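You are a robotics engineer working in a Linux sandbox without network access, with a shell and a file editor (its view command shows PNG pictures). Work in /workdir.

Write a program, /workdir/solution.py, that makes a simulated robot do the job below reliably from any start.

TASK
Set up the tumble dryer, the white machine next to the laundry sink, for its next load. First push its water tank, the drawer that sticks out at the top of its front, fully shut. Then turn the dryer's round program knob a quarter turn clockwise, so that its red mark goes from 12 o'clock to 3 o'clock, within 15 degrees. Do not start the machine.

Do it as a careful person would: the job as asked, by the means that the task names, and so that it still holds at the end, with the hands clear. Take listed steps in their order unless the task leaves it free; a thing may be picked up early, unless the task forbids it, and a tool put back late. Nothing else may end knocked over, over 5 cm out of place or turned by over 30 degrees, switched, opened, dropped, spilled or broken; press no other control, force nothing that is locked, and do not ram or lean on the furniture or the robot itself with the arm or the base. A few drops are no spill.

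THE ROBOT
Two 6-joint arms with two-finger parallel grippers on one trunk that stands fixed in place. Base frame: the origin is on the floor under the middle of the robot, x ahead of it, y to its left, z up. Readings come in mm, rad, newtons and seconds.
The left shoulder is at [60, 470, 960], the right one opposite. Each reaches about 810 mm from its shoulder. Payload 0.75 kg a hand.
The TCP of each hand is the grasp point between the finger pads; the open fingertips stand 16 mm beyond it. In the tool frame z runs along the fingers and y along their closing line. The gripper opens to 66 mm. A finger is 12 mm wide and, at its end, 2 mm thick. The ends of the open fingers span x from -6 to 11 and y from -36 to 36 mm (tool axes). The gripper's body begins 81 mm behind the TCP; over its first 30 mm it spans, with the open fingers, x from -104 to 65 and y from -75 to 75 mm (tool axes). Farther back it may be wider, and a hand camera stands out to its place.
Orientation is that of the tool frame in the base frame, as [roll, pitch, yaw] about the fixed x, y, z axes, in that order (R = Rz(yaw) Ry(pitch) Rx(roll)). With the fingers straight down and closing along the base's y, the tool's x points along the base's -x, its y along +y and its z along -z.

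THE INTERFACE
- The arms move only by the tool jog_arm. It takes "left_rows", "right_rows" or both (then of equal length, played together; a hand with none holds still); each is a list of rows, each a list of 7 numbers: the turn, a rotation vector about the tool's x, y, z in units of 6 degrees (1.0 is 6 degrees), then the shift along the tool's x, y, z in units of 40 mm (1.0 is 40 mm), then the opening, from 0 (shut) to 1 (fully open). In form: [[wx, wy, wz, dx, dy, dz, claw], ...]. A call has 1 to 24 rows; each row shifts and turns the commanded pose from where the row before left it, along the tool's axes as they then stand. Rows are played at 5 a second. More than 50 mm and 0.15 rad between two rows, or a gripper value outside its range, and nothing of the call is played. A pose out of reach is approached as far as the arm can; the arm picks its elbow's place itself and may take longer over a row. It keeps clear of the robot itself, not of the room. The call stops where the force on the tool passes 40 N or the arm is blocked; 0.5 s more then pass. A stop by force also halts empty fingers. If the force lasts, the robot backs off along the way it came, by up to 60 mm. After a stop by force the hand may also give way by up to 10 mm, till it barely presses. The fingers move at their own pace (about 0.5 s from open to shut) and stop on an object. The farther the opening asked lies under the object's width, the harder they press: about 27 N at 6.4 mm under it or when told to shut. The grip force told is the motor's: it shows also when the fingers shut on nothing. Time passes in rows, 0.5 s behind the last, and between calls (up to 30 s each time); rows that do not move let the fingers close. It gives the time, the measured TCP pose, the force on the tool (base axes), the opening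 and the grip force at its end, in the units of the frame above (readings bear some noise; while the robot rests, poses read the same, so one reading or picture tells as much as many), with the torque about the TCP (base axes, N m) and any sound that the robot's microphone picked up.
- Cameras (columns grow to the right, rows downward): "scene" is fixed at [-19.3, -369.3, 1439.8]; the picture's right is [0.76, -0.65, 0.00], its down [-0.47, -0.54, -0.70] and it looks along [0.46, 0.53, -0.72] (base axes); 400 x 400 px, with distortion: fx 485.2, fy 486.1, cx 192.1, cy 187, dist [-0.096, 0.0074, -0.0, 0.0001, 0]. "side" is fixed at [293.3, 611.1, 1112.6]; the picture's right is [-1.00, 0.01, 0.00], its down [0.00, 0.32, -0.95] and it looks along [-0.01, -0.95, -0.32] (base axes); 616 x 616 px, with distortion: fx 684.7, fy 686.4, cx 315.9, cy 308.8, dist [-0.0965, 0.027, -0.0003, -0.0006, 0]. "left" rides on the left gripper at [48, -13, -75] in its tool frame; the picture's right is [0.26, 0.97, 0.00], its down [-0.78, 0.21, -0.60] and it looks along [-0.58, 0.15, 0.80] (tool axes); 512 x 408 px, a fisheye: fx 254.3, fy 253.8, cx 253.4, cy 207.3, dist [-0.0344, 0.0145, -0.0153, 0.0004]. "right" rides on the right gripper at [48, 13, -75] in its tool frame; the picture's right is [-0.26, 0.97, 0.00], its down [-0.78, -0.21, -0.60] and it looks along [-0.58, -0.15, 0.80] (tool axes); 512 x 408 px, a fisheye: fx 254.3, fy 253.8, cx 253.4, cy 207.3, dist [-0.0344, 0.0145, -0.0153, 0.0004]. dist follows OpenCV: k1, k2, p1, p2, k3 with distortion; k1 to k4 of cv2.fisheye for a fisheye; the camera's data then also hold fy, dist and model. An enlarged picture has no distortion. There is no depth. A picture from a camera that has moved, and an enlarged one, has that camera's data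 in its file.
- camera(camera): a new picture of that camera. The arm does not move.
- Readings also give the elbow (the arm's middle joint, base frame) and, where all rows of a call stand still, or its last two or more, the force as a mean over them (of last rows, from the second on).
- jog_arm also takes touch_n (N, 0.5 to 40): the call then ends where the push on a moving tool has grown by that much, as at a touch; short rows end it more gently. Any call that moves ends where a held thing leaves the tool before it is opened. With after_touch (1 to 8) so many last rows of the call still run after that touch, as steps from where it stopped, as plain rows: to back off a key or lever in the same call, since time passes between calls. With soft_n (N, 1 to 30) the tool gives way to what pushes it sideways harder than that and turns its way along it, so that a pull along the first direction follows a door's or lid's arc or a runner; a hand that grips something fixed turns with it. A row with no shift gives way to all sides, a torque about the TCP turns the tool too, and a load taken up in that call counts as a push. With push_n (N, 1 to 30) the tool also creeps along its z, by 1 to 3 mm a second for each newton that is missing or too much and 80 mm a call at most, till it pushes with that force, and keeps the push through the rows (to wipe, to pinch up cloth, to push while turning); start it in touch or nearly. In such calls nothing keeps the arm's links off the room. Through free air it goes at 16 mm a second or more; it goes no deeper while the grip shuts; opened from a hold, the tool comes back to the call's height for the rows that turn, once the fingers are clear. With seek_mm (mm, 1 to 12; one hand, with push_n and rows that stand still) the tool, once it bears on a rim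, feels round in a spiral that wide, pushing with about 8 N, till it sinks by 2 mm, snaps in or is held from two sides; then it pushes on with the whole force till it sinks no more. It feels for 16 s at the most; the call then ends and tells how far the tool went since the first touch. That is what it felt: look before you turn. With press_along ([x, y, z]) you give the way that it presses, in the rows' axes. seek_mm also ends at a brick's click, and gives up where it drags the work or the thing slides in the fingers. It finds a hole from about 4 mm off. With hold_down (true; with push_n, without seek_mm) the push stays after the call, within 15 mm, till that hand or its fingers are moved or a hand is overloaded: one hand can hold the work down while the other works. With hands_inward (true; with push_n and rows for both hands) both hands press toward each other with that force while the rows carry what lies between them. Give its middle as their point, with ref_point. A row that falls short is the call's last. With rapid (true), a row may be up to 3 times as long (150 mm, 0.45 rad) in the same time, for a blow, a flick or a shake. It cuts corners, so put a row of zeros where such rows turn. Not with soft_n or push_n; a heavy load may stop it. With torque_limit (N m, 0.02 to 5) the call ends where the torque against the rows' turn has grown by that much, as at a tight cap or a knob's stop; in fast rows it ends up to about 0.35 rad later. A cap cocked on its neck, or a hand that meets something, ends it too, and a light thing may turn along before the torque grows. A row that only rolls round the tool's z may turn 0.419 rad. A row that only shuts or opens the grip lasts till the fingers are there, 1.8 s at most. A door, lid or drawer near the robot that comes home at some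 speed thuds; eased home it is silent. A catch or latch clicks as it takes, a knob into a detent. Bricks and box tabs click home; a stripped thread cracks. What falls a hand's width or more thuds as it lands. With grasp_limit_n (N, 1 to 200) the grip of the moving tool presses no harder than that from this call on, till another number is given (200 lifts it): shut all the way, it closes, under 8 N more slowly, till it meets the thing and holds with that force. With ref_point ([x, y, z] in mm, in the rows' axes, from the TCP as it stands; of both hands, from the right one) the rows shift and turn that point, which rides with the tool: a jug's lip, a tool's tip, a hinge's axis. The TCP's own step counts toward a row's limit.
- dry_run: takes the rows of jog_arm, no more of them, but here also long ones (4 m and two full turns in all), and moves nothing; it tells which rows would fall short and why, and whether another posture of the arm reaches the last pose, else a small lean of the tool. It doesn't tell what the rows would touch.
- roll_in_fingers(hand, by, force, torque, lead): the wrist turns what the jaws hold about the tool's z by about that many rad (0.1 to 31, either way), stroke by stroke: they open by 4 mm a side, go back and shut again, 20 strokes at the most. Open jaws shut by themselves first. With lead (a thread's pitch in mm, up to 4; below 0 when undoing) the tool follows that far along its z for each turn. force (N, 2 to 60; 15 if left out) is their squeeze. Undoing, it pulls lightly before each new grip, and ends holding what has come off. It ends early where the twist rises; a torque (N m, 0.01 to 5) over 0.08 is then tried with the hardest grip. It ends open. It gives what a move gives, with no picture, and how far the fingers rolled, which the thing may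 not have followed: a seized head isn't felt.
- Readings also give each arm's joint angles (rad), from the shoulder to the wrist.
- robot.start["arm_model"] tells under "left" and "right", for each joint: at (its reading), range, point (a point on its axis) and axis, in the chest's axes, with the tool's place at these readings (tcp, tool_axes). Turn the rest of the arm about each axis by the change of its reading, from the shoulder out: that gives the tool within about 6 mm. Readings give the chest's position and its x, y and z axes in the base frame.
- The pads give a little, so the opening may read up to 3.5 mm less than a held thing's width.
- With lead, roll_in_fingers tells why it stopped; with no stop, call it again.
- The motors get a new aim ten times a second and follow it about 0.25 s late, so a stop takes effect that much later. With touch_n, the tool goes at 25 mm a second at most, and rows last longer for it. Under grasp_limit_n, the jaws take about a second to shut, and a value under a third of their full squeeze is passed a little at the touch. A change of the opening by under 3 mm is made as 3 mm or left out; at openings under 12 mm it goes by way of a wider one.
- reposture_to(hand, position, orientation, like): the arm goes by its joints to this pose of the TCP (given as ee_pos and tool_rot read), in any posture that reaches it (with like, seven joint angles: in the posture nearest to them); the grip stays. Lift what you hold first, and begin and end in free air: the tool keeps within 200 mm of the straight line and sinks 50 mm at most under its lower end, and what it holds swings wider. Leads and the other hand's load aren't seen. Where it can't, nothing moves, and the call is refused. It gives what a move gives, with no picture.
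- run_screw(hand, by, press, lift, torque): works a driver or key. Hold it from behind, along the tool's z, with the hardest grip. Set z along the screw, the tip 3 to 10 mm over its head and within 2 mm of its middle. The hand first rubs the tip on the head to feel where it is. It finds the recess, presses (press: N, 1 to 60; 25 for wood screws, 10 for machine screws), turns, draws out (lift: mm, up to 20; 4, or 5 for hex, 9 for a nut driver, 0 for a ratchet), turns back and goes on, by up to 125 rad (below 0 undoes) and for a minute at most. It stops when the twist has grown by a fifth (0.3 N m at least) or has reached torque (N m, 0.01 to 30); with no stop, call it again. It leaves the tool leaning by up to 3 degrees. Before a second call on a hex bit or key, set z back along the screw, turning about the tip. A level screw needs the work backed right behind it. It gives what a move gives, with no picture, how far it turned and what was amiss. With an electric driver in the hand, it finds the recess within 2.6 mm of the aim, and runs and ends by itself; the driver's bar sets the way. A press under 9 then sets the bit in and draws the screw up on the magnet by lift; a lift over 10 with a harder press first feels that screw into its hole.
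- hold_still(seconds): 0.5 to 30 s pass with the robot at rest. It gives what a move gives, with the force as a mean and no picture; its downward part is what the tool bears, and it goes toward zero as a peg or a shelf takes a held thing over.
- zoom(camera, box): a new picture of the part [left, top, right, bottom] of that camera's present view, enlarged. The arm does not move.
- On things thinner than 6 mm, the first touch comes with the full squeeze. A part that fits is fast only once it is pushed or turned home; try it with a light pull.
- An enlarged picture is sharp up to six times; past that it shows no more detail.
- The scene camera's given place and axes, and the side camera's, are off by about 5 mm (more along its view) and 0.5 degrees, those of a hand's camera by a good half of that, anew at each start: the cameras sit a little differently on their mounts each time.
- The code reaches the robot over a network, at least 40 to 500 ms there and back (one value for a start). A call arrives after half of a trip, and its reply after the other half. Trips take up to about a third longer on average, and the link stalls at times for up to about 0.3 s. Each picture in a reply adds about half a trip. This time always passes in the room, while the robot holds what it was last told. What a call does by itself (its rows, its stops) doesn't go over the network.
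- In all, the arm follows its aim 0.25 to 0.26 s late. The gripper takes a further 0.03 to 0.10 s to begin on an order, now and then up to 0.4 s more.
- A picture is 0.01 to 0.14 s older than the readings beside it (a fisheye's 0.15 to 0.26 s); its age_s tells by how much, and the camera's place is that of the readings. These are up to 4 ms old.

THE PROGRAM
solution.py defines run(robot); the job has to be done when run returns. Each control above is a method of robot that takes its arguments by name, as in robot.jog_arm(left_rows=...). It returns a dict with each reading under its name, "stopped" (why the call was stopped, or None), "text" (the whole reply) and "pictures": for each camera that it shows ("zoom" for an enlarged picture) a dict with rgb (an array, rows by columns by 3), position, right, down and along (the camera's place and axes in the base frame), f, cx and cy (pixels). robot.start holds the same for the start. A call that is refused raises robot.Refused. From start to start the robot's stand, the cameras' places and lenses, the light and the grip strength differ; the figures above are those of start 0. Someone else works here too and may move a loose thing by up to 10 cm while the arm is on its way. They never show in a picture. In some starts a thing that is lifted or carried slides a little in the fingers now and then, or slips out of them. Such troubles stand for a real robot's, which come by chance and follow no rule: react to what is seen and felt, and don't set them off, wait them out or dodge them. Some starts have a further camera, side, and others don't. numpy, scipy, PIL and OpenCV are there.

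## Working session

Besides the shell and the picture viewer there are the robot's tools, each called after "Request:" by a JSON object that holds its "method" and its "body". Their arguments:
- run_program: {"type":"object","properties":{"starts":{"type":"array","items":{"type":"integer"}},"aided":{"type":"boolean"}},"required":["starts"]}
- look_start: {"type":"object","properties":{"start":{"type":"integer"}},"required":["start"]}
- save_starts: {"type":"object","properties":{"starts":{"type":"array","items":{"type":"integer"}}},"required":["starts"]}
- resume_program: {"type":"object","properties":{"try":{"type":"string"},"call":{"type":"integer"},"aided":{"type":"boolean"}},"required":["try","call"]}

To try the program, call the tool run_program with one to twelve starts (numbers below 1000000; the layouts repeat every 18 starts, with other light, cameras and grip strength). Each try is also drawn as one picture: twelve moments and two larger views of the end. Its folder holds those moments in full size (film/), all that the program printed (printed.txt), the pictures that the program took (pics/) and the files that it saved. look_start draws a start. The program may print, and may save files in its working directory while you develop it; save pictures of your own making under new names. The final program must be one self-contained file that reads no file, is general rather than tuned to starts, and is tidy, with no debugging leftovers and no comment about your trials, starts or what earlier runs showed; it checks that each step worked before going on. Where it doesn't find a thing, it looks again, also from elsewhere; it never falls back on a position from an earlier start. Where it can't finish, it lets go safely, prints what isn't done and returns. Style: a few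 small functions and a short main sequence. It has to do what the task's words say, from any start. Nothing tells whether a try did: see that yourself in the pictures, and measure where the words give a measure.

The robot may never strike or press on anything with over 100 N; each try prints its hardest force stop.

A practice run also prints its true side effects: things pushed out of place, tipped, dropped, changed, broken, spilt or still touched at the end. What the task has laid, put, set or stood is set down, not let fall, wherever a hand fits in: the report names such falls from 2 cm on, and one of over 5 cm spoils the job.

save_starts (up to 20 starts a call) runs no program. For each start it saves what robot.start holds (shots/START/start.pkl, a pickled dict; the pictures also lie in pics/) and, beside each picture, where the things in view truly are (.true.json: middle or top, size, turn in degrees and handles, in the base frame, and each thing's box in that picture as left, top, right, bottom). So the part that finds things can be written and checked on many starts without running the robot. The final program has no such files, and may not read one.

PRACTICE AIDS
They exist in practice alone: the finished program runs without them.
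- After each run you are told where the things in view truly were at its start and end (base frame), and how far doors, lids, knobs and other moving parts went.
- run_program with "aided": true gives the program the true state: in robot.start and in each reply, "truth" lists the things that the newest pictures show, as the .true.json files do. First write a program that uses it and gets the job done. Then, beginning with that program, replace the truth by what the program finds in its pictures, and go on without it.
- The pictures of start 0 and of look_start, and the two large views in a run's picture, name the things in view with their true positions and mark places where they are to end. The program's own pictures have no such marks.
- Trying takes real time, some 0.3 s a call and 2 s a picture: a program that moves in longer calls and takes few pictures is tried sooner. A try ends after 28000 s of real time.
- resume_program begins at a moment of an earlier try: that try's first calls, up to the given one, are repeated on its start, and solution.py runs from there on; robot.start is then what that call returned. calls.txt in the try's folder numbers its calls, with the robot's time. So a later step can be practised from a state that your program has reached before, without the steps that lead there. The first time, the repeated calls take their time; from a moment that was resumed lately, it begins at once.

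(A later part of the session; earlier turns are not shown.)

View /workdir/m_scene.png

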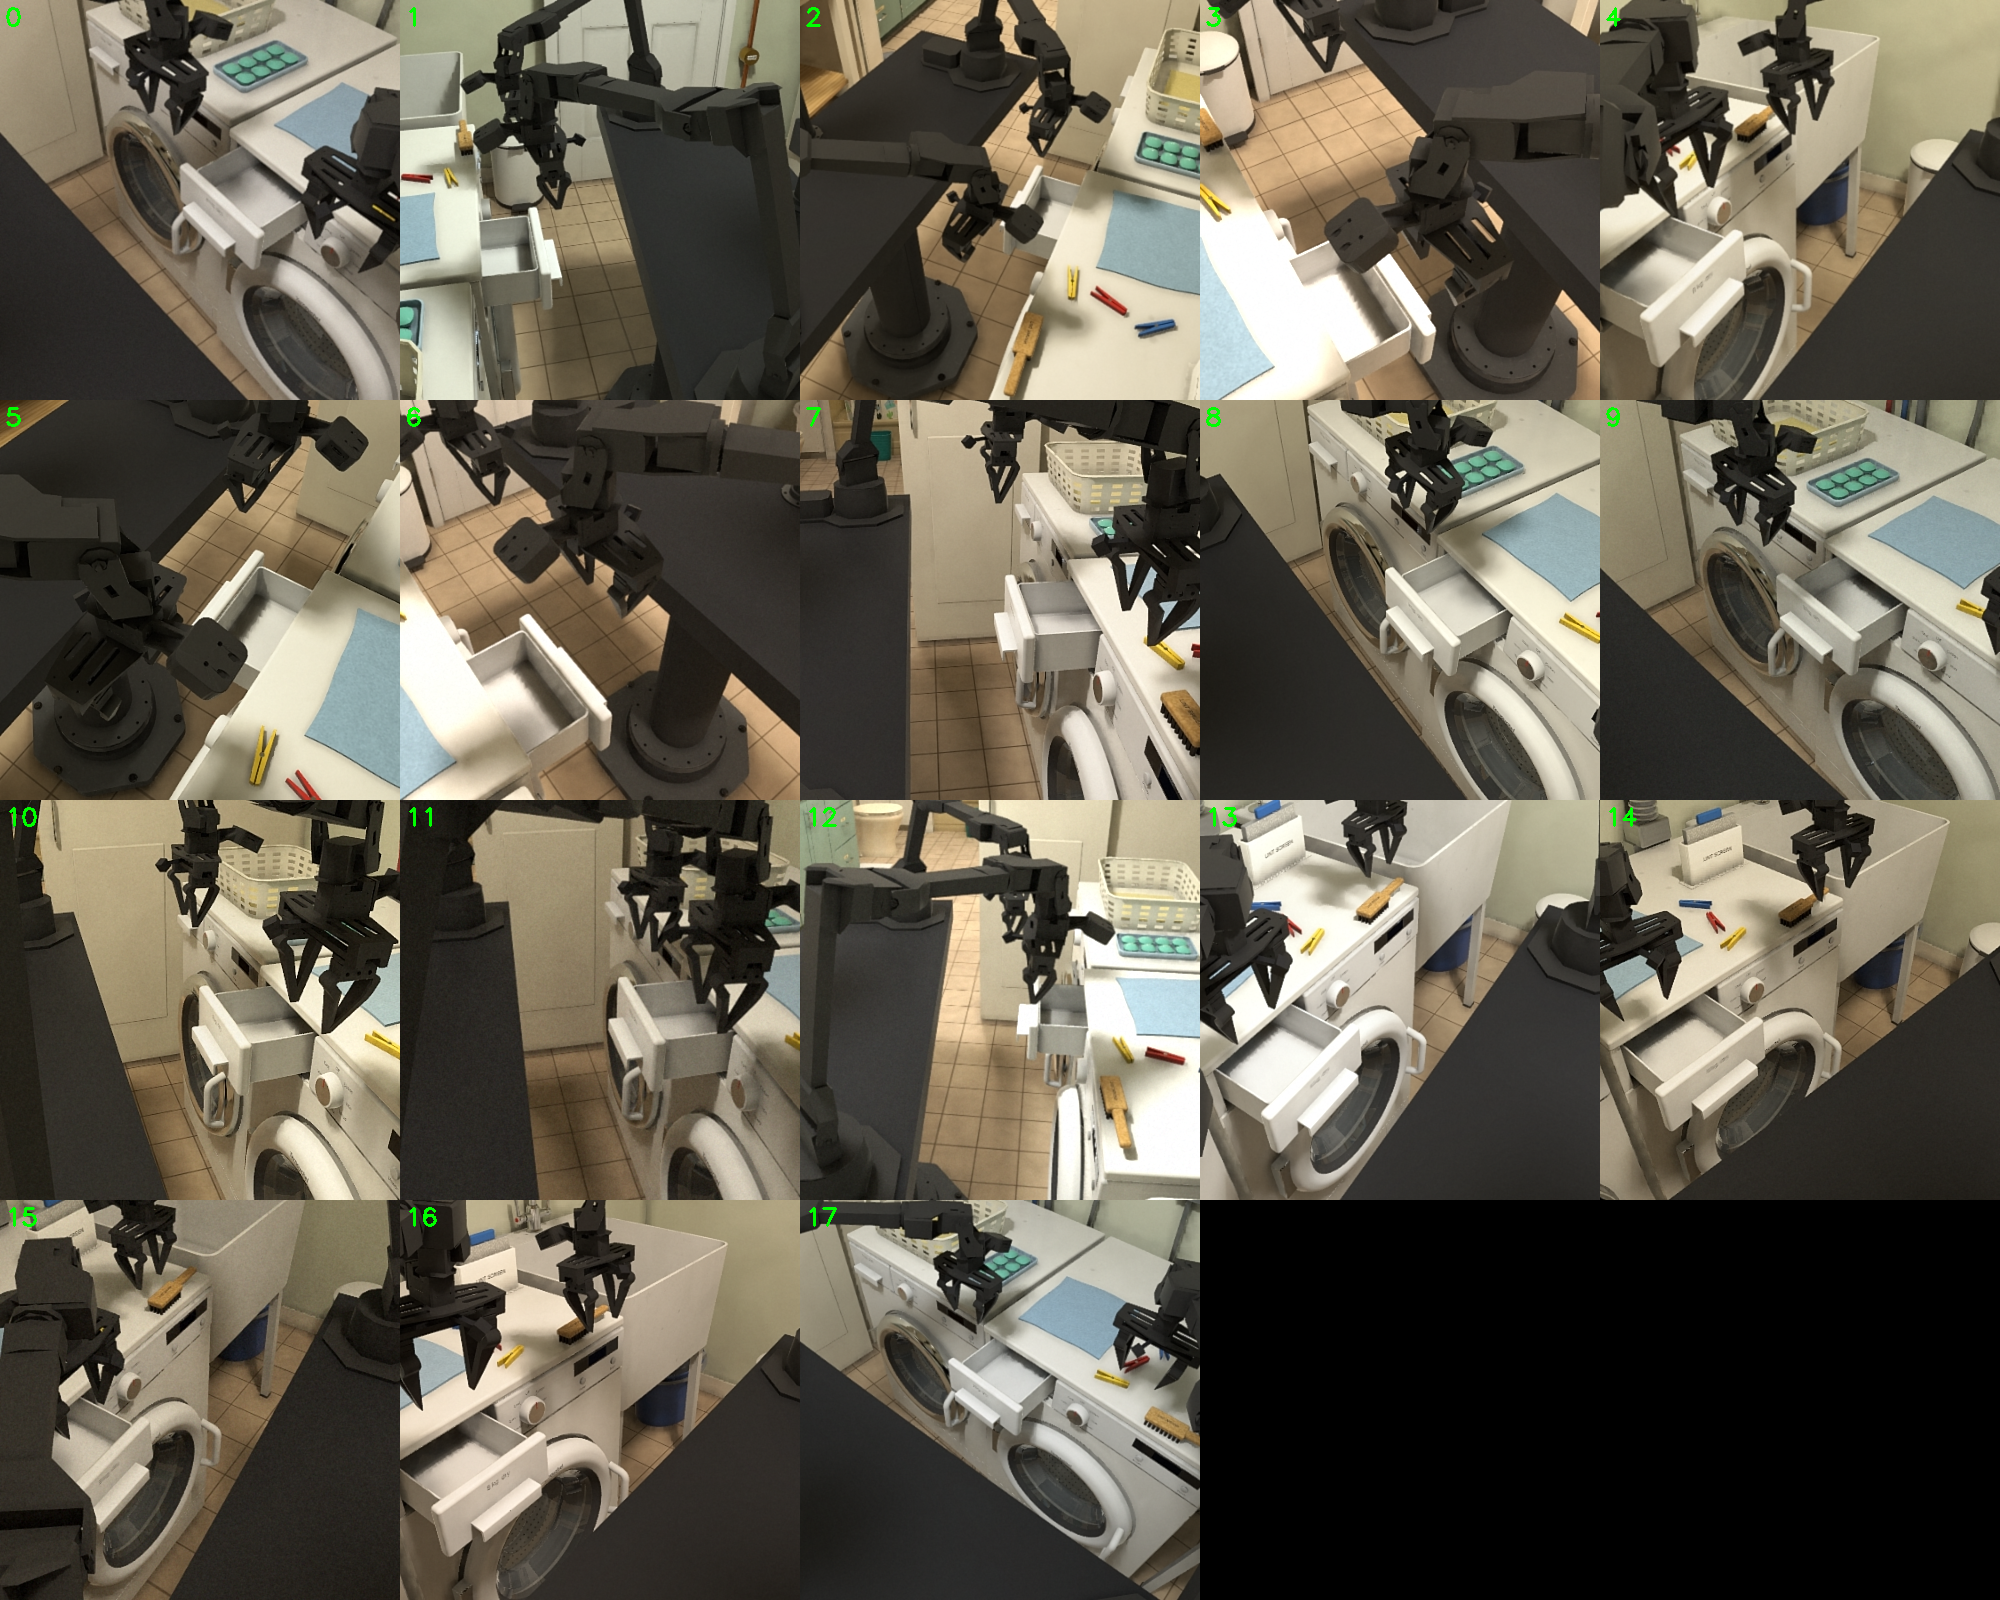

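View /workdir/m_right.png

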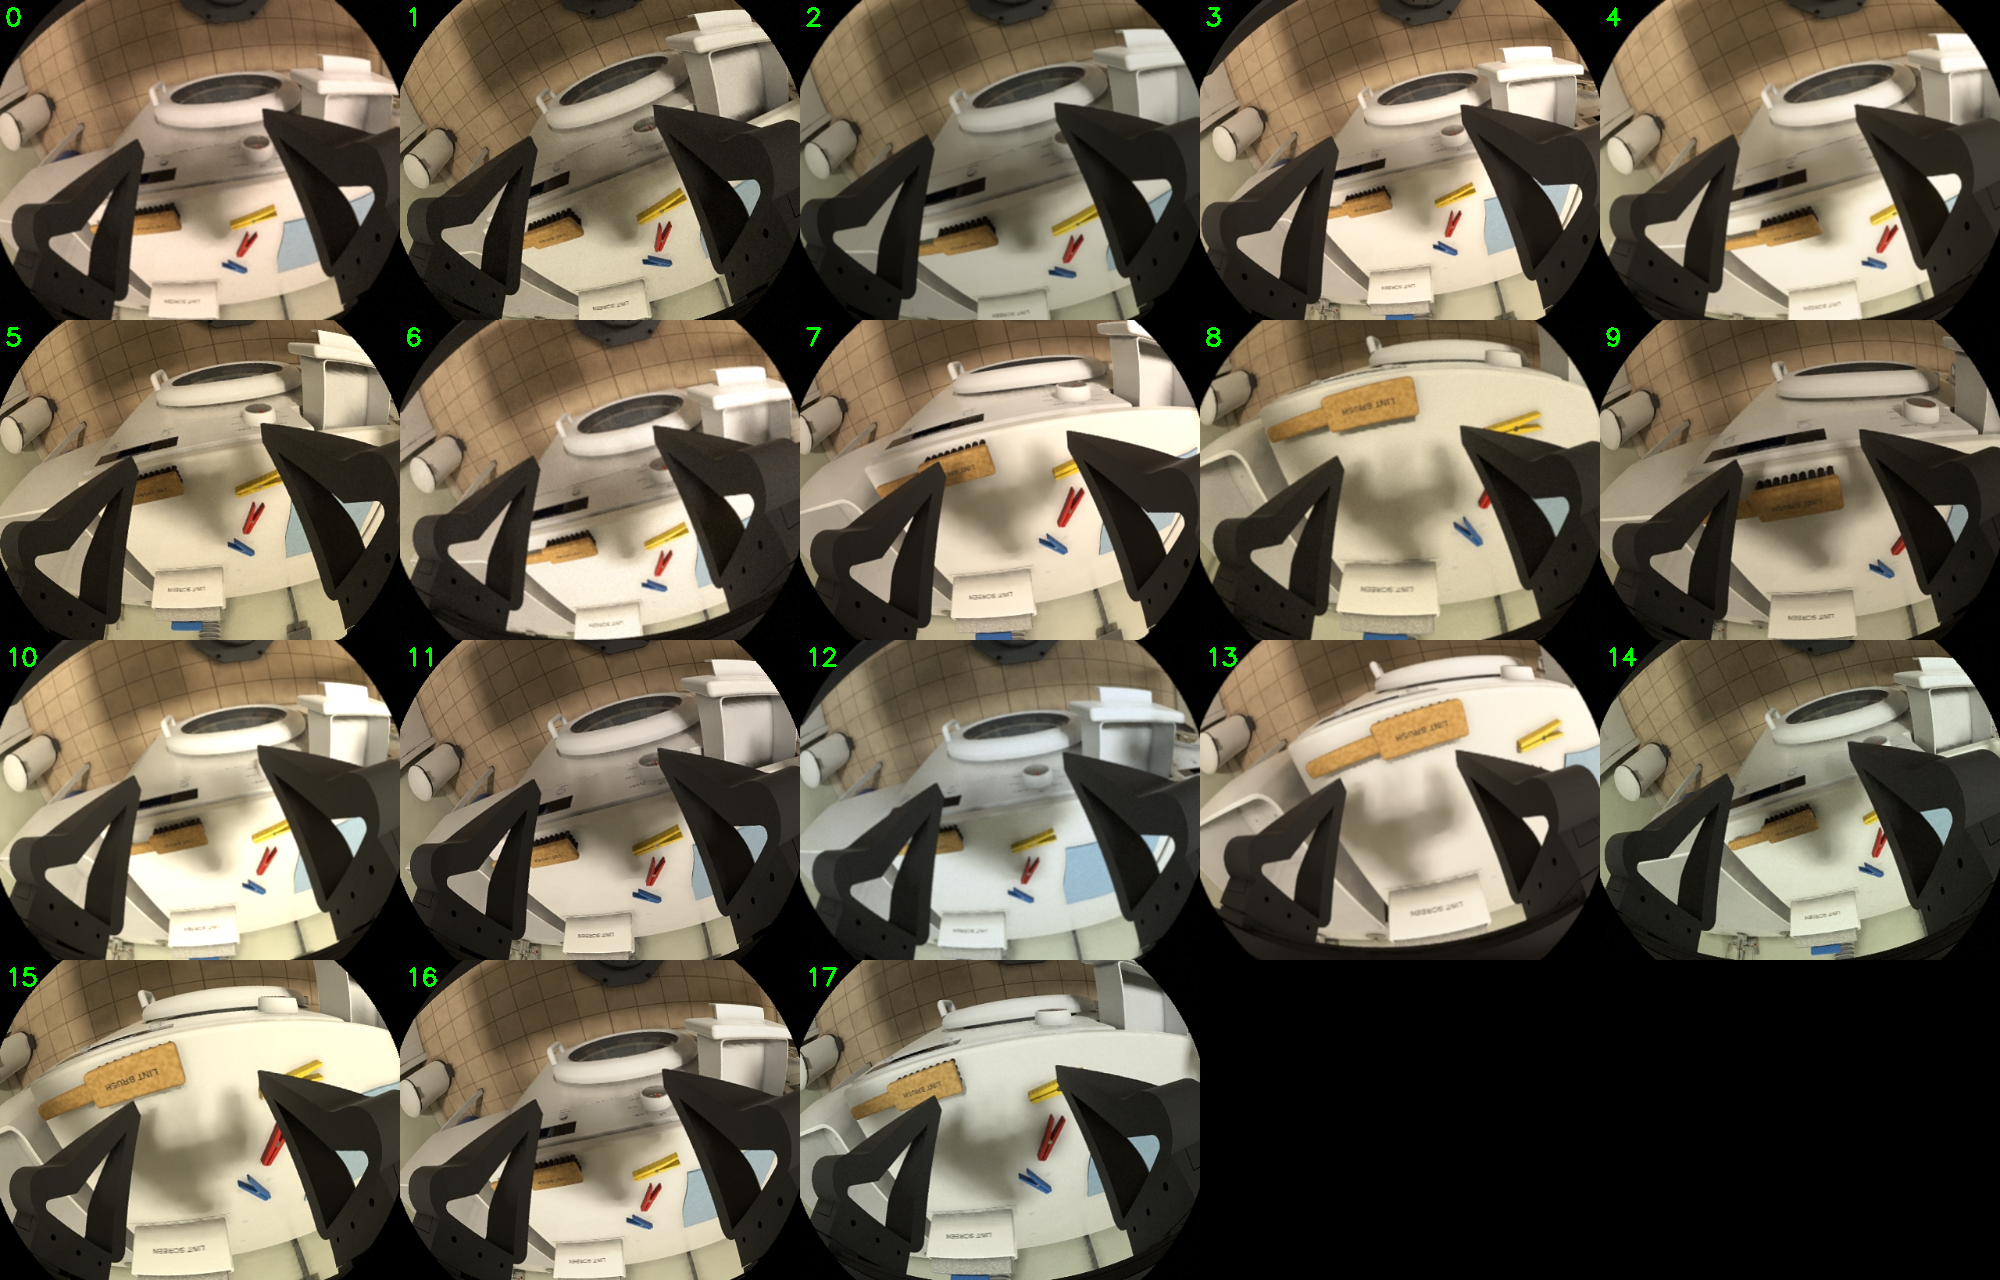

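```bash
cd /workdir; python3 -c "
import pickle,numpy as np,cv2
ims=[]
for s in range(18):
    p=pickle.load(open(f'shots/{s}/start.pkl','rb'))['pictures']['side']
    print(s,p['position'],p['along'],p['f'])
    im=cv2.resize(p['rgb'][:,:,::-1],(400,400)).copy(); cv2.putText(im,str(s),(5,25),0,0.8,(0,255,0),2); ims.append(im)
cv2.imwrite(f'm_side.png',np.vstack([np.hstack(ims[i*5:i*5+5]+[ims[0]*0]*(5-len(ims[i*5:i*5+5]))) for i in range(4)]))
for s in range(18):
    p=pickle.load(open(f'shots/{s}/start.pkl','rb'))['pictures']['right']
    print(s,p['f'],p['cx'],p['cy'],p['dist'])
"
```

```text
0 [ 293.3  611.1 1112.6] [-0.0065 -0.9481 -0.3178] 684.7
1 [ 149.8 -674.5 1170. ] [ 0.1973  0.9076 -0.3706] 731.7
2 [  89.1  595.8 1113. ] [ 0.3847 -0.8703 -0.3073] 756.0
3 [ 336.2 -995.7 1299.7] [-0.0264  0.9236 -0.3825] 756.0
4 [ 527.7 -761.2 1009.5] [-0.3128  0.9351 -0.1667] 756.0
5 [ 178.   621.2 1096.6] [ 0.0862 -0.95   -0.3001] 672.6
6 [ 334.1 -741.7 1089.1] [-0.0414  0.9617 -0.2711] 756.0
7 [ 141.5  -47.1 1603.9] [ 0.2025 -0.0058 -0.9793] 635.2
8 [ 202.1  579.3 1167.5] [ 0.0467 -0.9179 -0.3942] 669.1
9 [ 457.7  545.3 1190.7] [-0.2348 -0.8584 -0.4561] 654.8
10 [ 194.3  564.6 1167.7] [ 0.1129 -0.9138 -0.3902] 679.2
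11 [  25.8  913.6 1296.4] [ 0.2455 -0.8947 -0.3731] 756.0
12 [ 279.6  613.1 1112.9] [ 0.0222 -0.949  -0.3145] 692.1
13 [ 151.6 -832.6 1207. ] [ 0.2576  0.8936 -0.3677] 742.2
14 [-182.3 -548.6 1043.6] [ 0.593   0.7845 -0.1814] 754.3
15 [ 548.5  840.4 1277.6] [-0.2873 -0.8742 -0.3914] 756.0
16 [ 478.1  921.1 1267.4] [-0.2098 -0.9077 -0.3635] 756.0
17 [ 262.2  620.3 1136.3] [-0.0331 -0.9401 -0.3392] 751.1
0 254.3 253.4 207.3 [-0.0344  0.0145 -0.0153  0.0004]
1 254.3 253.4 207.3 [-0.0344  0.0145 -0.0153  0.0004]
2 254.3 253.4 207.3 [-0.0344  0.0145 -0.0153  0.0004]
3 254.3 253.4 207.3 [-0.0344  0.0145 -0.0153  0.0004]
4 254.3 253.4 207.3 [-0.0344  0.0145 -0.0153  0.0004]
5 254.3 253.4 207.3 [-0.0344  0.0145 -0.0153  0.0004]
6 254.3 253.4 207.3 [-0.0344  0.0145 -0.0153  0.0004]
7 254.3 253.4 207.3 [-0.0344  0.0145 -0.0153  0.0004]
8 254.3 253.4 207.3 [-0.0344  0.0145 -0.0153  0.0004]
9 254.3 253.4 207.3 [-0.0344  0.0145 -0.0153  0.0004]
10 254.3 253.4 207.3 [-0.0344  0.0145 -0.0153  0.0004]
11 254.3 253.4 207.3 [-0.0344  0.0145 -0.0153  0.0004]
12 254.3 253.4 207.3 [-0.0344  0.0145 -0.0153  0.0004]
13 254.3 253.4 207.3 [-0.0344  0.0145 -0.0153  0.0004]
14 254.3 253.4 207.3 [-0.0344  0.0145 -0.0153  0.0004]
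15 254.3 253.4 207.3 [-0.0344  0.0145 -0.0153  0.0004]
16 254.3 253.4 207.3 [-0.0344  0.0145 -0.0153  0.0004]
17 254.3 253.4 207.3 [-0.0344  0.0145 -0.0153  0.0004]
```

View /workdir/m_side.png

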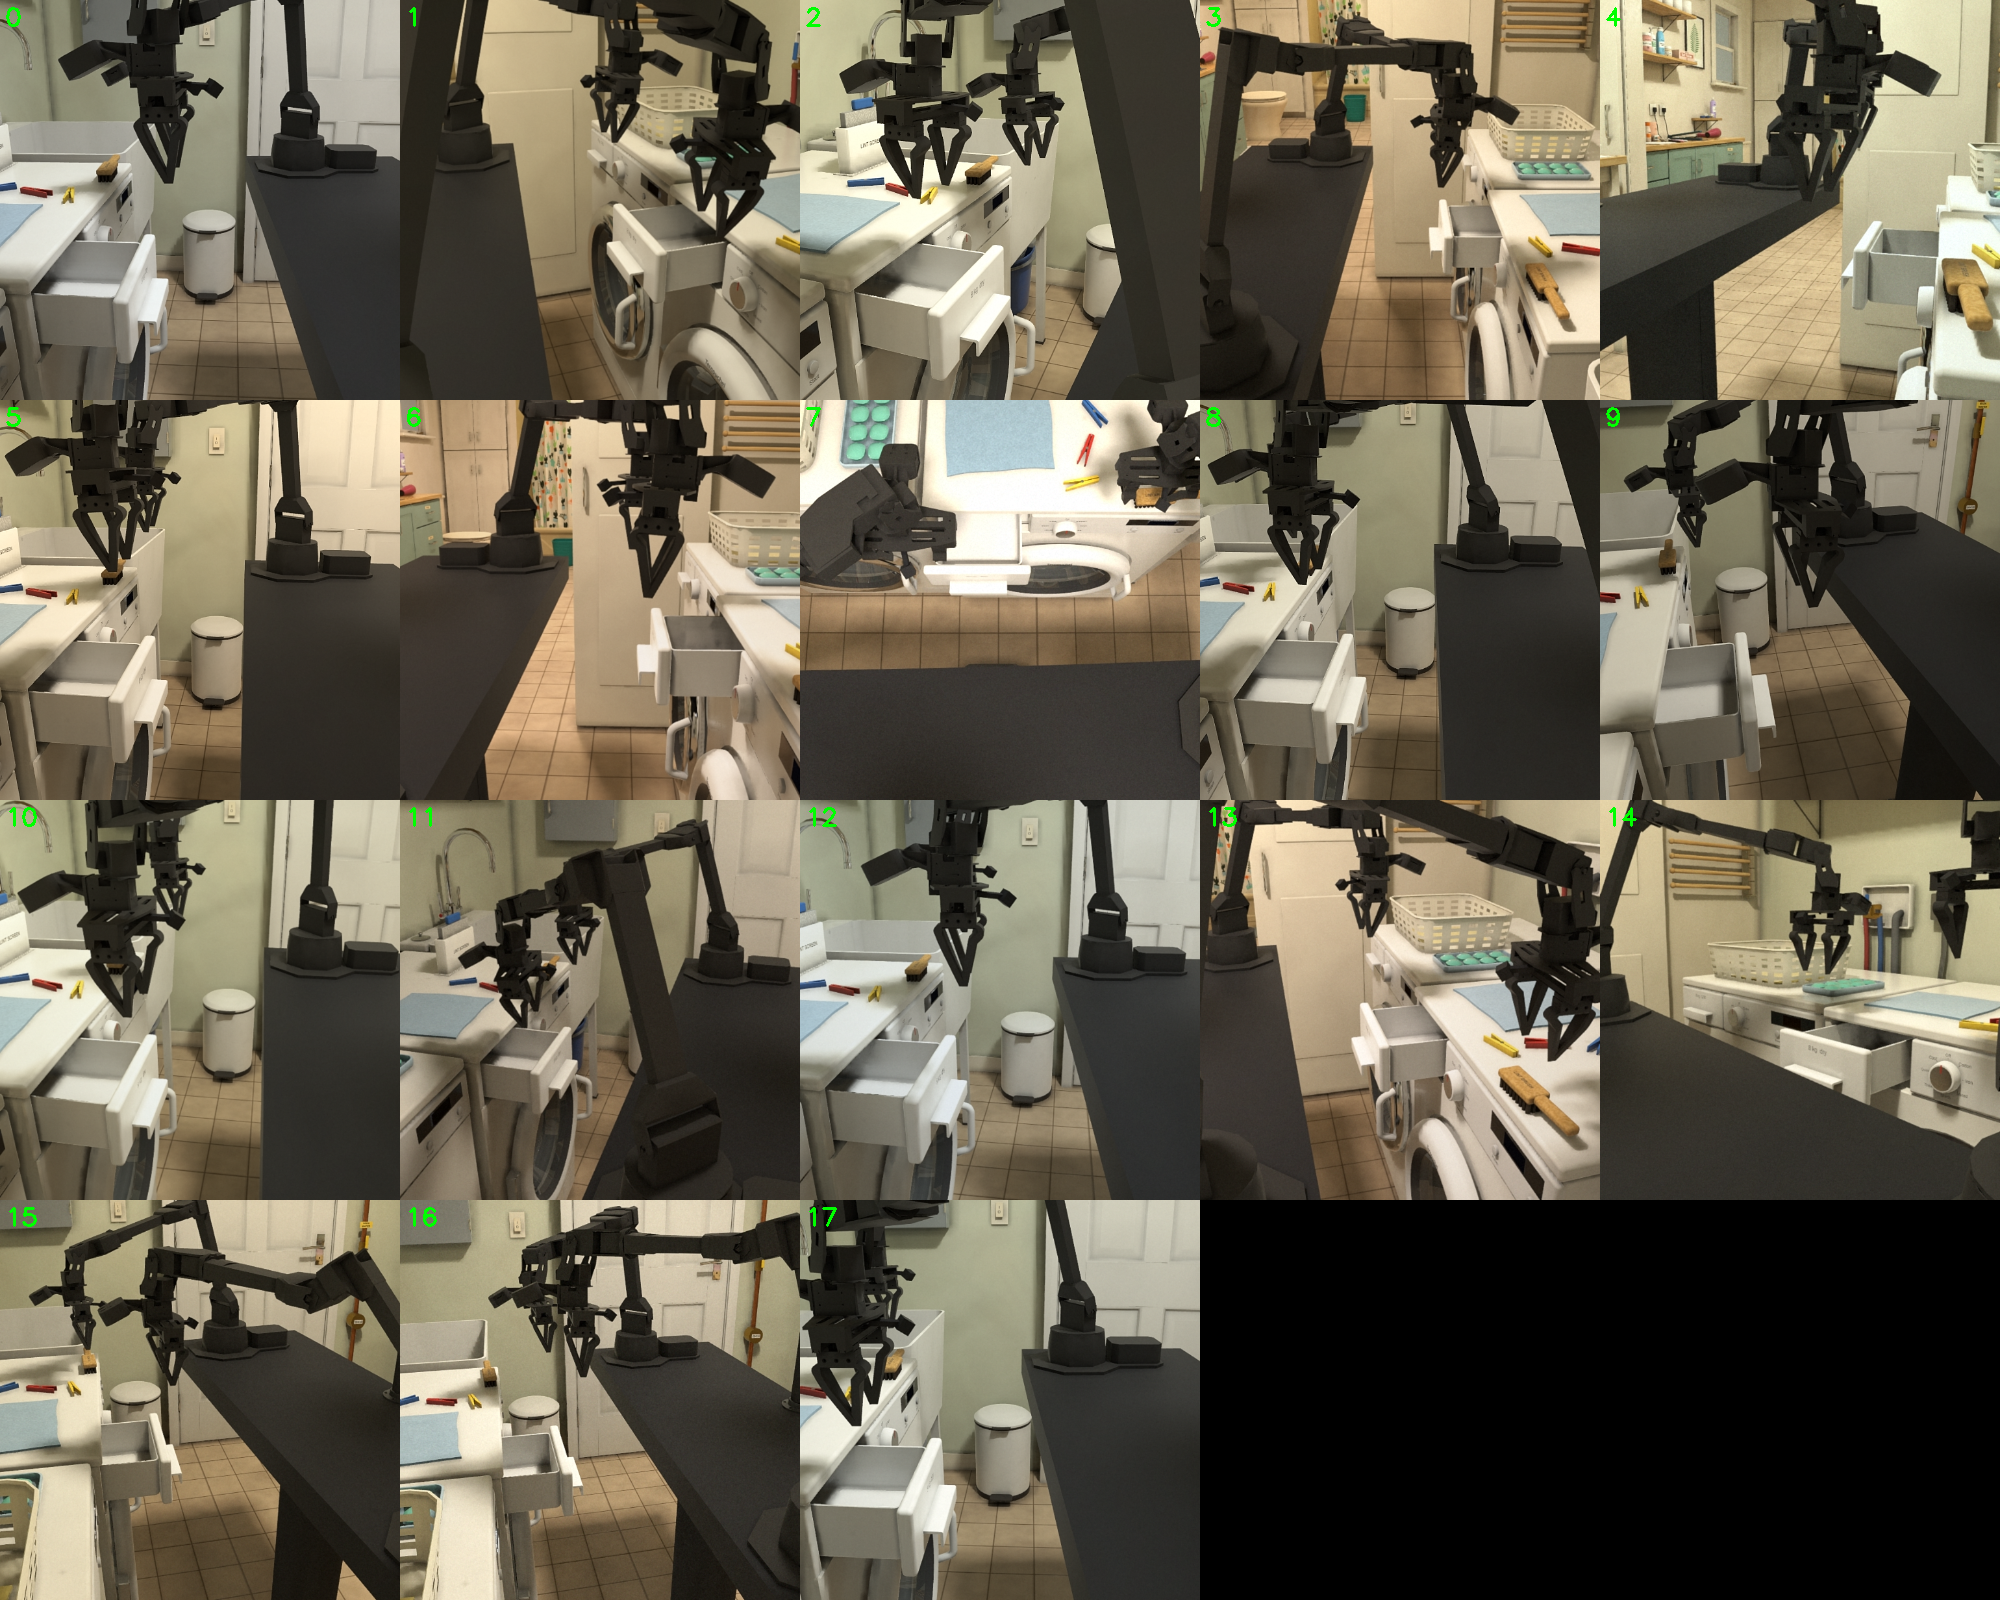

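```bash
cd /workdir; mkdir -p dev; cat > dev/kin.py <<'E'
import pickle, numpy as np, cv2
from scipy.spatial.transform import Rotation as Rot
from scipy.optimize import least_squares
def load(s): return pickle.load(open(f'/workdir/shots/{s}/start.pkl','rb'))
AM=load(0)['arm_model']
def fk(hand,q,am=AM):
    m=am[hand]; R=np.eye(3); t=np.zeros(3); pts=[]
    for a,p,ax,qq in zip(m['at'],m['point'],m['axis'],q):
        p=np.array(p); ax=np.array(ax)
        pts.append(R@p+t+[0,0,960])
        if np.linalg.norm(ax)<.5: continue
        Rj=Rot.from_rotvec(ax/np.linalg.norm(ax)*(qq-a)).as_matrix()
        t=t+R@(p-Rj@p); R=R@Rj
    return R@np.array(m['tcp'])+t+[0,0,960], R@np.array(m['tool_axes']).T, np.array(pts)
def ik(hand,p,R,q0=None):
    q0=np.array(AM[hand]['at'] if q0 is None else q0)
    def f(q):
        pp,RR,_=fk(hand,q); return np.r_[(pp-p)/200,Rot.from_matrix(RR.T@R).as_rotvec(),1e-4*(q-q0)]
    r=least_squares(f,q0); return r.x,np.abs(r.fun).max()
def toolR(down,yaw=0,roll=0):
    # fingers point along heading yaw, `down` degrees under the horizontal
    return (Rot.from_euler('z',yaw,degrees=True)*Rot.from_euler('y',90+down,degrees=True)*Rot.from_euler('z',roll,degrees=True)).as_matrix()
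def project(pic,P):
    P=np.atleast_2d(P).astype(float)-pic['position']
    c=P@np.array([pic['right'],pic['down'],pic['along']]).T
    fy=pic.get('fy',pic['f']); d=pic.get('dist',None)
    if pic.get('model')=='fisheye':
        r=np.hypot(c[:,0],c[:,1]); th=np.arctan2(r,c[:,2]); t2=th*th
        s=th*(1+d[0]*t2+d[1]*t2**2+d[2]*t2**3+d[3]*t2**4)/np.maximum(r,1e-9)
        x,y=c[:,0]*s,c[:,1]*s
    else:
        x,y=c[:,0]/c[:,2],c[:,1]/c[:,2]
        if d is not None:
            r2=x*x+y*y; k=1+d[0]*r2+d[1]*r2**2+d[4]*r2**3; x,y=x*k,y*k
    return np.c_[pic['f']*x+pic['cx'],fy*y+pic['cy']]
def ray(pic,uv):
    uv=np.atleast_2d(uv).astype(float); fy=pic.get('fy',pic['f'])
    K=np.array([[pic['f'],0,pic['cx']],[0,fy,pic['cy']],[0,0,1]])
    if pic.get('model')=='fisheye': n=cv2.fisheye.undistortPoints(uv[:,None],K,np.array(pic['dist']))[:,0]
    else: n=cv2.undistortPoints(uv[:,None],K,np.array(pic.get('dist',np.zeros(5)),float))[:,0]
    d=np.c_[n,np.ones(len(n))]@np.array([pic['right'],pic['down'],pic['along']])
    return d/np.linalg.norm(d,axis=1,keepdims=True)
E
cat > dev/t1.py <<'E'
from kin import *
np.set_printoptions(precision=2,suppress=True,linewidth=160)
print(toolR(90)); print(toolR(0))
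for hand,p,d,y,r in [('right',(470,-150,776),0,0,0),('right',(470,-150,776),0,0,45),('right',(470,-150,776),0,0,-45),('right',(420,-210,776),0,0,0),('right',(380,-210,776),0,0,0),('right',(330,-150,800),30,0,0),('right',(290,-150,830),50,0,0),('right',(280,50,800),50,0,0),('right',(480,50,800),30,0,0),('left',(280,50,800),50,0,0),('left',(480,50,800),30,0,0)]:
    q,e=ik(hand,np.array(p),toolR(d,y,r)); print(hand,p,d,y,r,q,round(e,4)); print(fk(hand,q)[2][3:6].round().tolist())
# plate
st=load(0); pic=st['pictures']['side']
for uv in [(378,241),(379,270),(478,612)]:
    d=ray(pic,uv)[0]
    for z in (800,833,850): print(uv,z,pic['position']+d*(z-pic['position'][2])/d[2])
st=load(7); pic=st['pictures']['side']
for uv in [(2,417),(612,401)]:
    d=ray(pic,uv)[0]
    for z in (800,833,850): print(uv,z,pic['position']+d*(z-pic['position'][2])/d[2])
E
cd dev; python3 t1.py
```

```text
[[-1.  0.  0.]
 [ 0.  1.  0.]
 [-0.  0. -1.]]
[[ 0.  0.  1.]
 [ 0.  1.  0.]
 [-1.  0.  0.]]
right (470, -150, 776) 0 0 0 [ 0.99  1.04  0.    1.78 -2.13  1.4   2.87] 0.0002
[[219.0, -229.0, 1061.0], [253.0, -176.0, 871.0], [270.0, -150.0, 776.0]]
right (470, -150, 776) 0 0 45 [ 0.99  1.04  0.    1.78  1.01 -1.4   0.52] 0.0003
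[[219.0, -229.0, 1061.0], [253.0, -176.0, 871.0], [270.0, -150.0, 776.0]]
right (470, -150, 776) 0 0 -45 [ 0.99  1.04 -0.    1.78 -2.13  1.4   2.09] 0.0002
[[219.0, -229.0, 1061.0], [253.0, -176.0, 871.0], [270.0, -150.0, 776.0]]
right (420, -210, 776) 0 0 0 [ 1.02  0.99 -0.    2.08 -2.12  1.53  3.08] 0.0002
[[209.0, -229.0, 1075.0], [216.0, -216.0, 876.0], [220.0, -210.0, 776.0]]
right (380, -210, 776) 0 0 0 [ 1.14  0.99 -0.    2.14 -2.    1.57  3.13] 0.0002
[[179.0, -213.0, 1076.0], [180.0, -211.0, 876.0], [180.0, -210.0, 776.0]]
right (330, -150, 800) 30 0 0 [ 1.28  0.59  0.    2.15 -1.61  0.98  2.67] 0.0002
[[123.0, -263.0, 1176.0], [146.0, -188.0, 992.0], [157.0, -150.0, 900.0]]
right (290, -150, 830) 50 0 0 [ 1.26  0.34  0.    2.16 -1.11  0.75  2.15] 0.0001
[[107.0, -322.0, 1223.0], [143.0, -207.0, 1063.0], [162.0, -150.0, 983.0]]
right (280, 50, 800) 50 0 0 [ 1.4   0.88  0.    1.22 -0.81  1.07  1.81] 0.0001
[[107.0, -205.0, 1105.0], [137.0, -35.0, 1004.0], [152.0, 50.0, 953.0]]
right (480, 50, 800) 30 0 0 [ 1.13  1.18 -0.    0.8  -1.19  1.    1.74] 0.0001
[[189.0, -199.0, 1019.0], [268.0, -33.0, 940.0], [307.0, 50.0, 900.0]]
left (280, 50, 800) 50 0 0 [ 1.36  0.62 -0.    1.76 -0.97  0.87  2.05] 0.0001
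[[107.0, 253.0, 1170.0], [137.0, 117.0, 1025.0], [152.0, 50.0, 953.0]]
left (480, 50, 800) 30 0 0 [ 1.04  0.88 -0.    1.45 -1.49  0.85  2.15] 0.0001
[[196.0, 238.0, 1106.0], [270.0, 113.0, 969.0], [307.0, 50.0, 900.0]]
(378, 241) 800 [ 157.1  -755.15  800.  ]
(378, 241) 833 [ 171.48 -610.92  833.  ]
(378, 241) 850 [ 178.89 -536.62  850.  ]
(379, 270) 800 [ 176.26 -531.47  800.  ]
(379, 270) 833 [ 188.61 -410.86  833.  ]
(379, 270) 850 [ 194.98 -348.72  850.  ]
(478, 612) 800 [189.42 275.29 800.  ]
(478, 612) 833 [200.38 310.74 833.  ]
(478, 612) 850 [206.03 329.01 850.  ]
(2, 417) 800 [178.26 353.47 800.  ]
(2, 417) 833 [176.75 337.03 833.  ]
(2, 417) 850 [175.97 328.56 850.  ]
(612, 401) 800 [ 176.21 -428.4   800.  ]
(612, 401) 833 [ 174.78 -412.75  833.  ]
(612, 401) 850 [ 174.05 -404.69  850.  ]
```

```bash
cd /workdir; cat > dev/base.py <<'E'
import pickle, time
import numpy as np, cv2
from scipy.spatial.transform import Rotation as Rot
np.set_printoptions(precision=2,suppress=True,linewidth=160)
def toolR(down,yaw=0,roll=0):
    return (Rot.from_euler('z',yaw,degrees=True)*Rot.from_euler('y',90+down,degrees=True)*Rot.from_euler('z',roll,degrees=True)).as_matrix()
class Arm:
    def __init__(s,robot,hand):
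        s.robot=robot; s.hand=hand; s.read(robot.start); s.cp=s.p.copy(); s.cR=s.R.copy(); s.claw=1.0
    def read(s,r):
        h=s.hand; s.r=r
        s.p=np.array(r[h+'_ee_pos'],float); s.R=Rot.from_euler('xyz',r[h+'_tool_rot']).as_matrix()
    def rows(s,p0,R0,p,R,step=25,turn=0.1):
        rv=Rot.from_matrix(R0.T@R).as_rotvec(); d=np.array(p)-p0
        n=int(max(1,np.ceil(np.linalg.norm(d)/step),np.ceil(np.linalg.norm(rv)/turn)))
        out=[]
        for i in range(n):
            Ri=R0@Rot.from_rotvec(rv*i/n).as_matrix()
            out.append([*(np.degrees(rv/n)/6),*(Ri.T@d/n/40),s.claw])
        return [[float(v) for v in r] for r in out]
    def jog(s,rows,**kw):
        for i in range(0,len(rows),24):
            r=s.robot.jog_arm(**{s.hand+'_rows':rows[i:i+24]},**kw); s.read(r)
            if r['stopped']: break
        return r
    def go(s,p,R,step=25,turn=0.1,**kw):
        r=s.jog(s.rows(s.p,s.R,p,R,step,turn),**kw); s.show(p,R); return r
    def show(s,p=None,R=None):
        h=s.hand; r=s.r
        print(f"t={r['time']} {h} p={s.p} q={r[h+'_joint angles']} F={r[h+'_contact_force']} M={r[h+'_moment']} op={r[h+'_opening']} g={r[h+'_grip_force']} stop={r['stopped']}", '' if p is None else f"err={s.p-p} {np.degrees(Rot.from_matrix(s.R@R.T).as_rotvec())}")
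def keep(name,r): pickle.dump(r,open(name+'.pkl','wb'))
E
cat > dev/e1.py <<'E'
def run(robot):
    R=Arm(robot,'right'); L=Arm(robot,'left')
    T={t['name']:t for t in robot.start['truth']}
    D=T['tumble dryer program dial']; K=np.array(D['pivot']); a=np.array(D['axis']); yaw=np.degrees(np.arctan2(a[1],a[0]))
    r=R.go(np.array([330,-200,960.]),toolR(75)); print(r['text']); print(list(r), list(r['pictures']))
    for i in range(2): R.jog([[0,0,0,0,0,0,1]]); R.show()
    R.go(np.array([300,-150,860.]),toolR(55))
    R.go(np.array([300,-150,860.]),toolR(55))
    r=robot.camera(camera='right'); keep('v1',r); print(r['text'])
    r=robot.zoom(camera='right',box=[156,50,356,250]); keep('z1',r); print(r['text']); print({k:v for k,v in r['pictures']['zoom'].items() if k!='rgb'})
    for back in (18,40,60):
      for down in (0,10,20):
        for roll in (-90,-135):
            Rt=toolR(down,yaw,roll)
            mid=toolR(30,yaw,roll); pm=K-a*70+[0,0,40]
            rows=R.rows(R.p,R.R,pm,mid,1000,10)+R.rows(pm,mid,K-Rt[:,2]*back,Rt,1000,10)
            print(back,down,roll,robot.dry_run(right_rows=rows)['text'])
    R.go(K-a*90+[0,0,30],toolR(35,yaw,0)); keep('v2',robot.camera(camera='right'))
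    R.go(K-a*70+[0,0,20],toolR(30,yaw,-90)); keep('v3',robot.camera(camera='right'))
    keep('s3',robot.camera(camera='side'));keep('c3',robot.camera(camera='scene'))
E
cat dev/base.py dev/e1.py > solution.py
```

```text
(no output)
```

Request:
{"method": "run_program", "body": {"starts": [8], "aided": true}}

```text
start 8: the program ran to its end; ended at 22 s after 31 calls; force stops 0; side effects: none; picture: runs/002_start8/film.png
truly, at the start (base frame, mm): tumble dryer water tank middle [395.0, 30.0, 768.0], slid to 120.0 (shut 0.0, open 200.0); tumble dryer program dial middle [429.0, -154.0, 776.0], turned to -0.0 degrees (shut 0.0, open 315.0); lint brush middle [462.0, -356.0, 864.0], turned -87.0 degrees; first yellow clothespin arm middle [495.0, -183.0, 855.0], turned to -0.0 degrees (shut 0.0, open 19.0); clothespin middle [504.0, -179.0, 855.0], turned 14.0 degrees; first red clothespin arm middle [573.0, -200.0, 855.0], turned to -0.0 degrees (shut 0.0, open 19.0); clothespin middle [575.0, -190.0, 855.0], turned 69.0 degrees; tumble dryer power button middle [434.0, -309.0, 760.0], slid to -0.0 (shut 0.0, open 2.0); clothespin middle [658.0, -213.0, 855.0], turned 124.0 degrees; first blue clothespin arm middle [665.0, -220.0, 855.0], turned to -0.0 degrees (shut 0.0, open 19.0); tumble dryer start button middle [432.0, -414.0, 760.0], slid to -0.0 (shut 0.0, open 2.0); lint screen middle [750.0, -355.0, 930.0], turned -91.0 degrees; washing machine start button middle [463.0, 200.0, 760.0], slid to -0.0 (shut 0.0, open 2.0); laundry pod middle [574.0, 231.0, 863.0], turned -91.0 degrees; washcloth middle [638.0, -15.0, 853.0], its own corners [[518.0, 90.0, 853.0], [531.0, -128.0, 853.0], [751.0, -115.0, 853.0], [738.0, 102.0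, 853.0]], 100% lying open; laundry pod middle [575.0, 275.0, 863.0], turned -99.0 degrees
truly, at the end (base frame, mm): tumble dryer water tank middle [395.0, 30.0, 768.0], slid to 120.0 (shut 0.0, open 200.0); tumble dryer program dial middle [429.0, -154.0, 776.0], turned to -0.0 degrees (shut 0.0, open 315.0); first yellow clothespin arm middle [495.0, -183.0, 855.0], turned to -0.0 degrees (shut 0.0, open 19.0); clothespin middle [504.0, -179.0, 855.0], turned 14.0 degrees; tumble dryer power button middle [434.0, -309.0, 760.0], slid to -0.0 (shut 0.0, open 2.0); first red clothespin arm middle [573.0, -200.0, 855.0], turned to -0.0 degrees (shut 0.0, open 19.0); clothespin middle [575.0, -190.0, 855.0], turned 69.0 degrees; lint brush middle [462.0, -356.0, 864.0], turned -87.0 degrees; tumble dryer start button middle [432.0, -414.0, 760.0], slid to -0.0 (shut 0.0, open 2.0); washing machine start button middle [463.0, 200.0, 760.0], slid to -0.0 (shut 0.0, open 2.0); washcloth middle [638.0, -15.0, 853.0], its own corners [[518.0, 90.0, 853.0], [531.0, -128.0, 853.0], [751.0, -115.0, 853.0], [738.0, 102.0, 853.0]], 100% lying open; clothespin middle [658.0, -213.0, 855.0], turned 124.0 degrees; laundry pod middle [574.0, 231.0, 863.0], turned -91.0 degrees; first blue clothespin arm middle [665.0, -220.0, 855.0], turned to -0.0 degrees (shut 0.0, open 19.0); laundry pod middle [575.0, 275.0, 863.0], turned -99.0 degrees; laundry pod middle [618.0, 230.0, 863.0], turned -99.0 degrees
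truly, parts that move: tumble dryer water tank slides from 0 (shut) to 200 (open) mm: 120 at the start, 120 to 120 on the way, 120 at the end; tumble dryer program dial turns from 0 (shut) to 315 (open) degrees: -0 at the start, -0 to -0 on the way, -0 at the end; first yellow clothespin arm turns from 0 (shut) to 19 (open) degrees: -0 at the start, -0 to -0 on the way, -0 at the end; first red clothespin arm turns from 0 (shut) to 19 (open) degrees: -0 at the start, -0 to -0 on the way, -0 at the end; tumble dryer power button slides from 0 (shut) to 2 (open) mm: -0 at the start, -0 to -0 on the way, -0 at the end; first blue clothespin arm turns from 0 (shut) to 19 (open) degrees: -0 at the start, -0 to -0 on the way, -0 at the end; tumble dryer start button slides from 0 (shut) to 2 (open) mm: -0 at the start, -0 to -0 on the way, -0 at the end; washing machine start button slides from 0 (shut) to 2 (open) mm: -0 at the start, -0 to -0 on the way, -0 at the end
ts own
{'position': array([ 216.8, -136.1,  891.5]), 'right': array([0.21, 0.97, 0.15]), 'down': array([ 0.28, -0.21,  0.94]), 'along': array([ 0.94, -0.15, -0.32]), 'f': 515.8, 'cx': 248.1, 'cy': 411.6, 'age_s': 0.217}
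18 0 -90 every row is in reach
18 0 -135 every row is in reach
18 10 -90 every row is in reach
18 10 -135 every row is in reach
18 20 -90 every row is in reach
18 20 -135 every row is in reach
40 0 -90 right hand would fall short: row 2 (row 2: the arm would meet the robot's body; short by 29.0 mm and 0.297 rad; no clear posture reaches the last pose from here; it does with the tool turned by [0.0, 0.192, -0.192] rad about the base axes)
40 0 -135 right hand would fall short: row 2 (row 2: the arm would meet the robot's body; short by 28.0 mm and 0.297 rad; no clear posture reaches the last pose from here; it does with the tool turned by [0.0, -0.192, 0.192] rad about the base axes)
40 10 -90 every row is in reach
40 10 -135 every row is in reach
40 20 -90 every row is in reach
40 20 -135 every row is in reach
60 0 -90 right hand would fall short: row 2 (row 2: the arm would meet the robot's body; short by 24.0 mm and 0.297 rad; no clear posture reaches the last pose from here; it does with the tool turned by [0.0, 0.367, -0.367] rad about the base axes)
60 0 -135 right hand would fall short: row 2 (row 2: the arm would meet the robot's body; short by 24.0 mm and 0.297 rad; no clear posture reaches the last pose from here; it does with the tool turned by [0.0, 0.367, -0.367] rad about the base axes)
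60 10 -90 right hand would fall short: row 2 (row 2: the arm would meet the robot's body; short by 12.0 mm and 0.122 rad; no clear posture reaches the last pose from here; it does with the tool turned by [-0.035, 0.192, -0.175] rad about the base axes)
60 10 -135 right hand would fall short: row 2 (row 2: the arm would meet the robot's body; short by 12.0 mm and 0.122 rad; no clear posture reaches the last pose from here; it does with the tool turned by [-0.035, 0.192, -0.175] rad about the base axes)
60 20 -90 every row is in reach
60 20 -135 every row is in reach
t=15.9 right p=[ 346.2 -152.8  803. ] q=[1.201, 0.541, 0.0, 2.122, -1.545, 0.864, 2.529] F=[-4.0, -8.7, 6.8] M=[0.13, 0.38, 0.11] op=66.0 g=0.0 stop=None err=[-2.8 -0.6 -3. ] [-0.44  0.8   0.54]
t=20.4 right p=[ 369.8 -151.   797.1] q=[1.171, 0.625, 0.0, 2.084, -1.677, 0.944, 1.079] F=[-1.3, -2.2, 5.6] M=[0.16, 0.38, 0.04] op=66.0 g=0.0 stop=None err=[0.8 1.6 1.1] [ 0.57 -0.21 -0.18]
```

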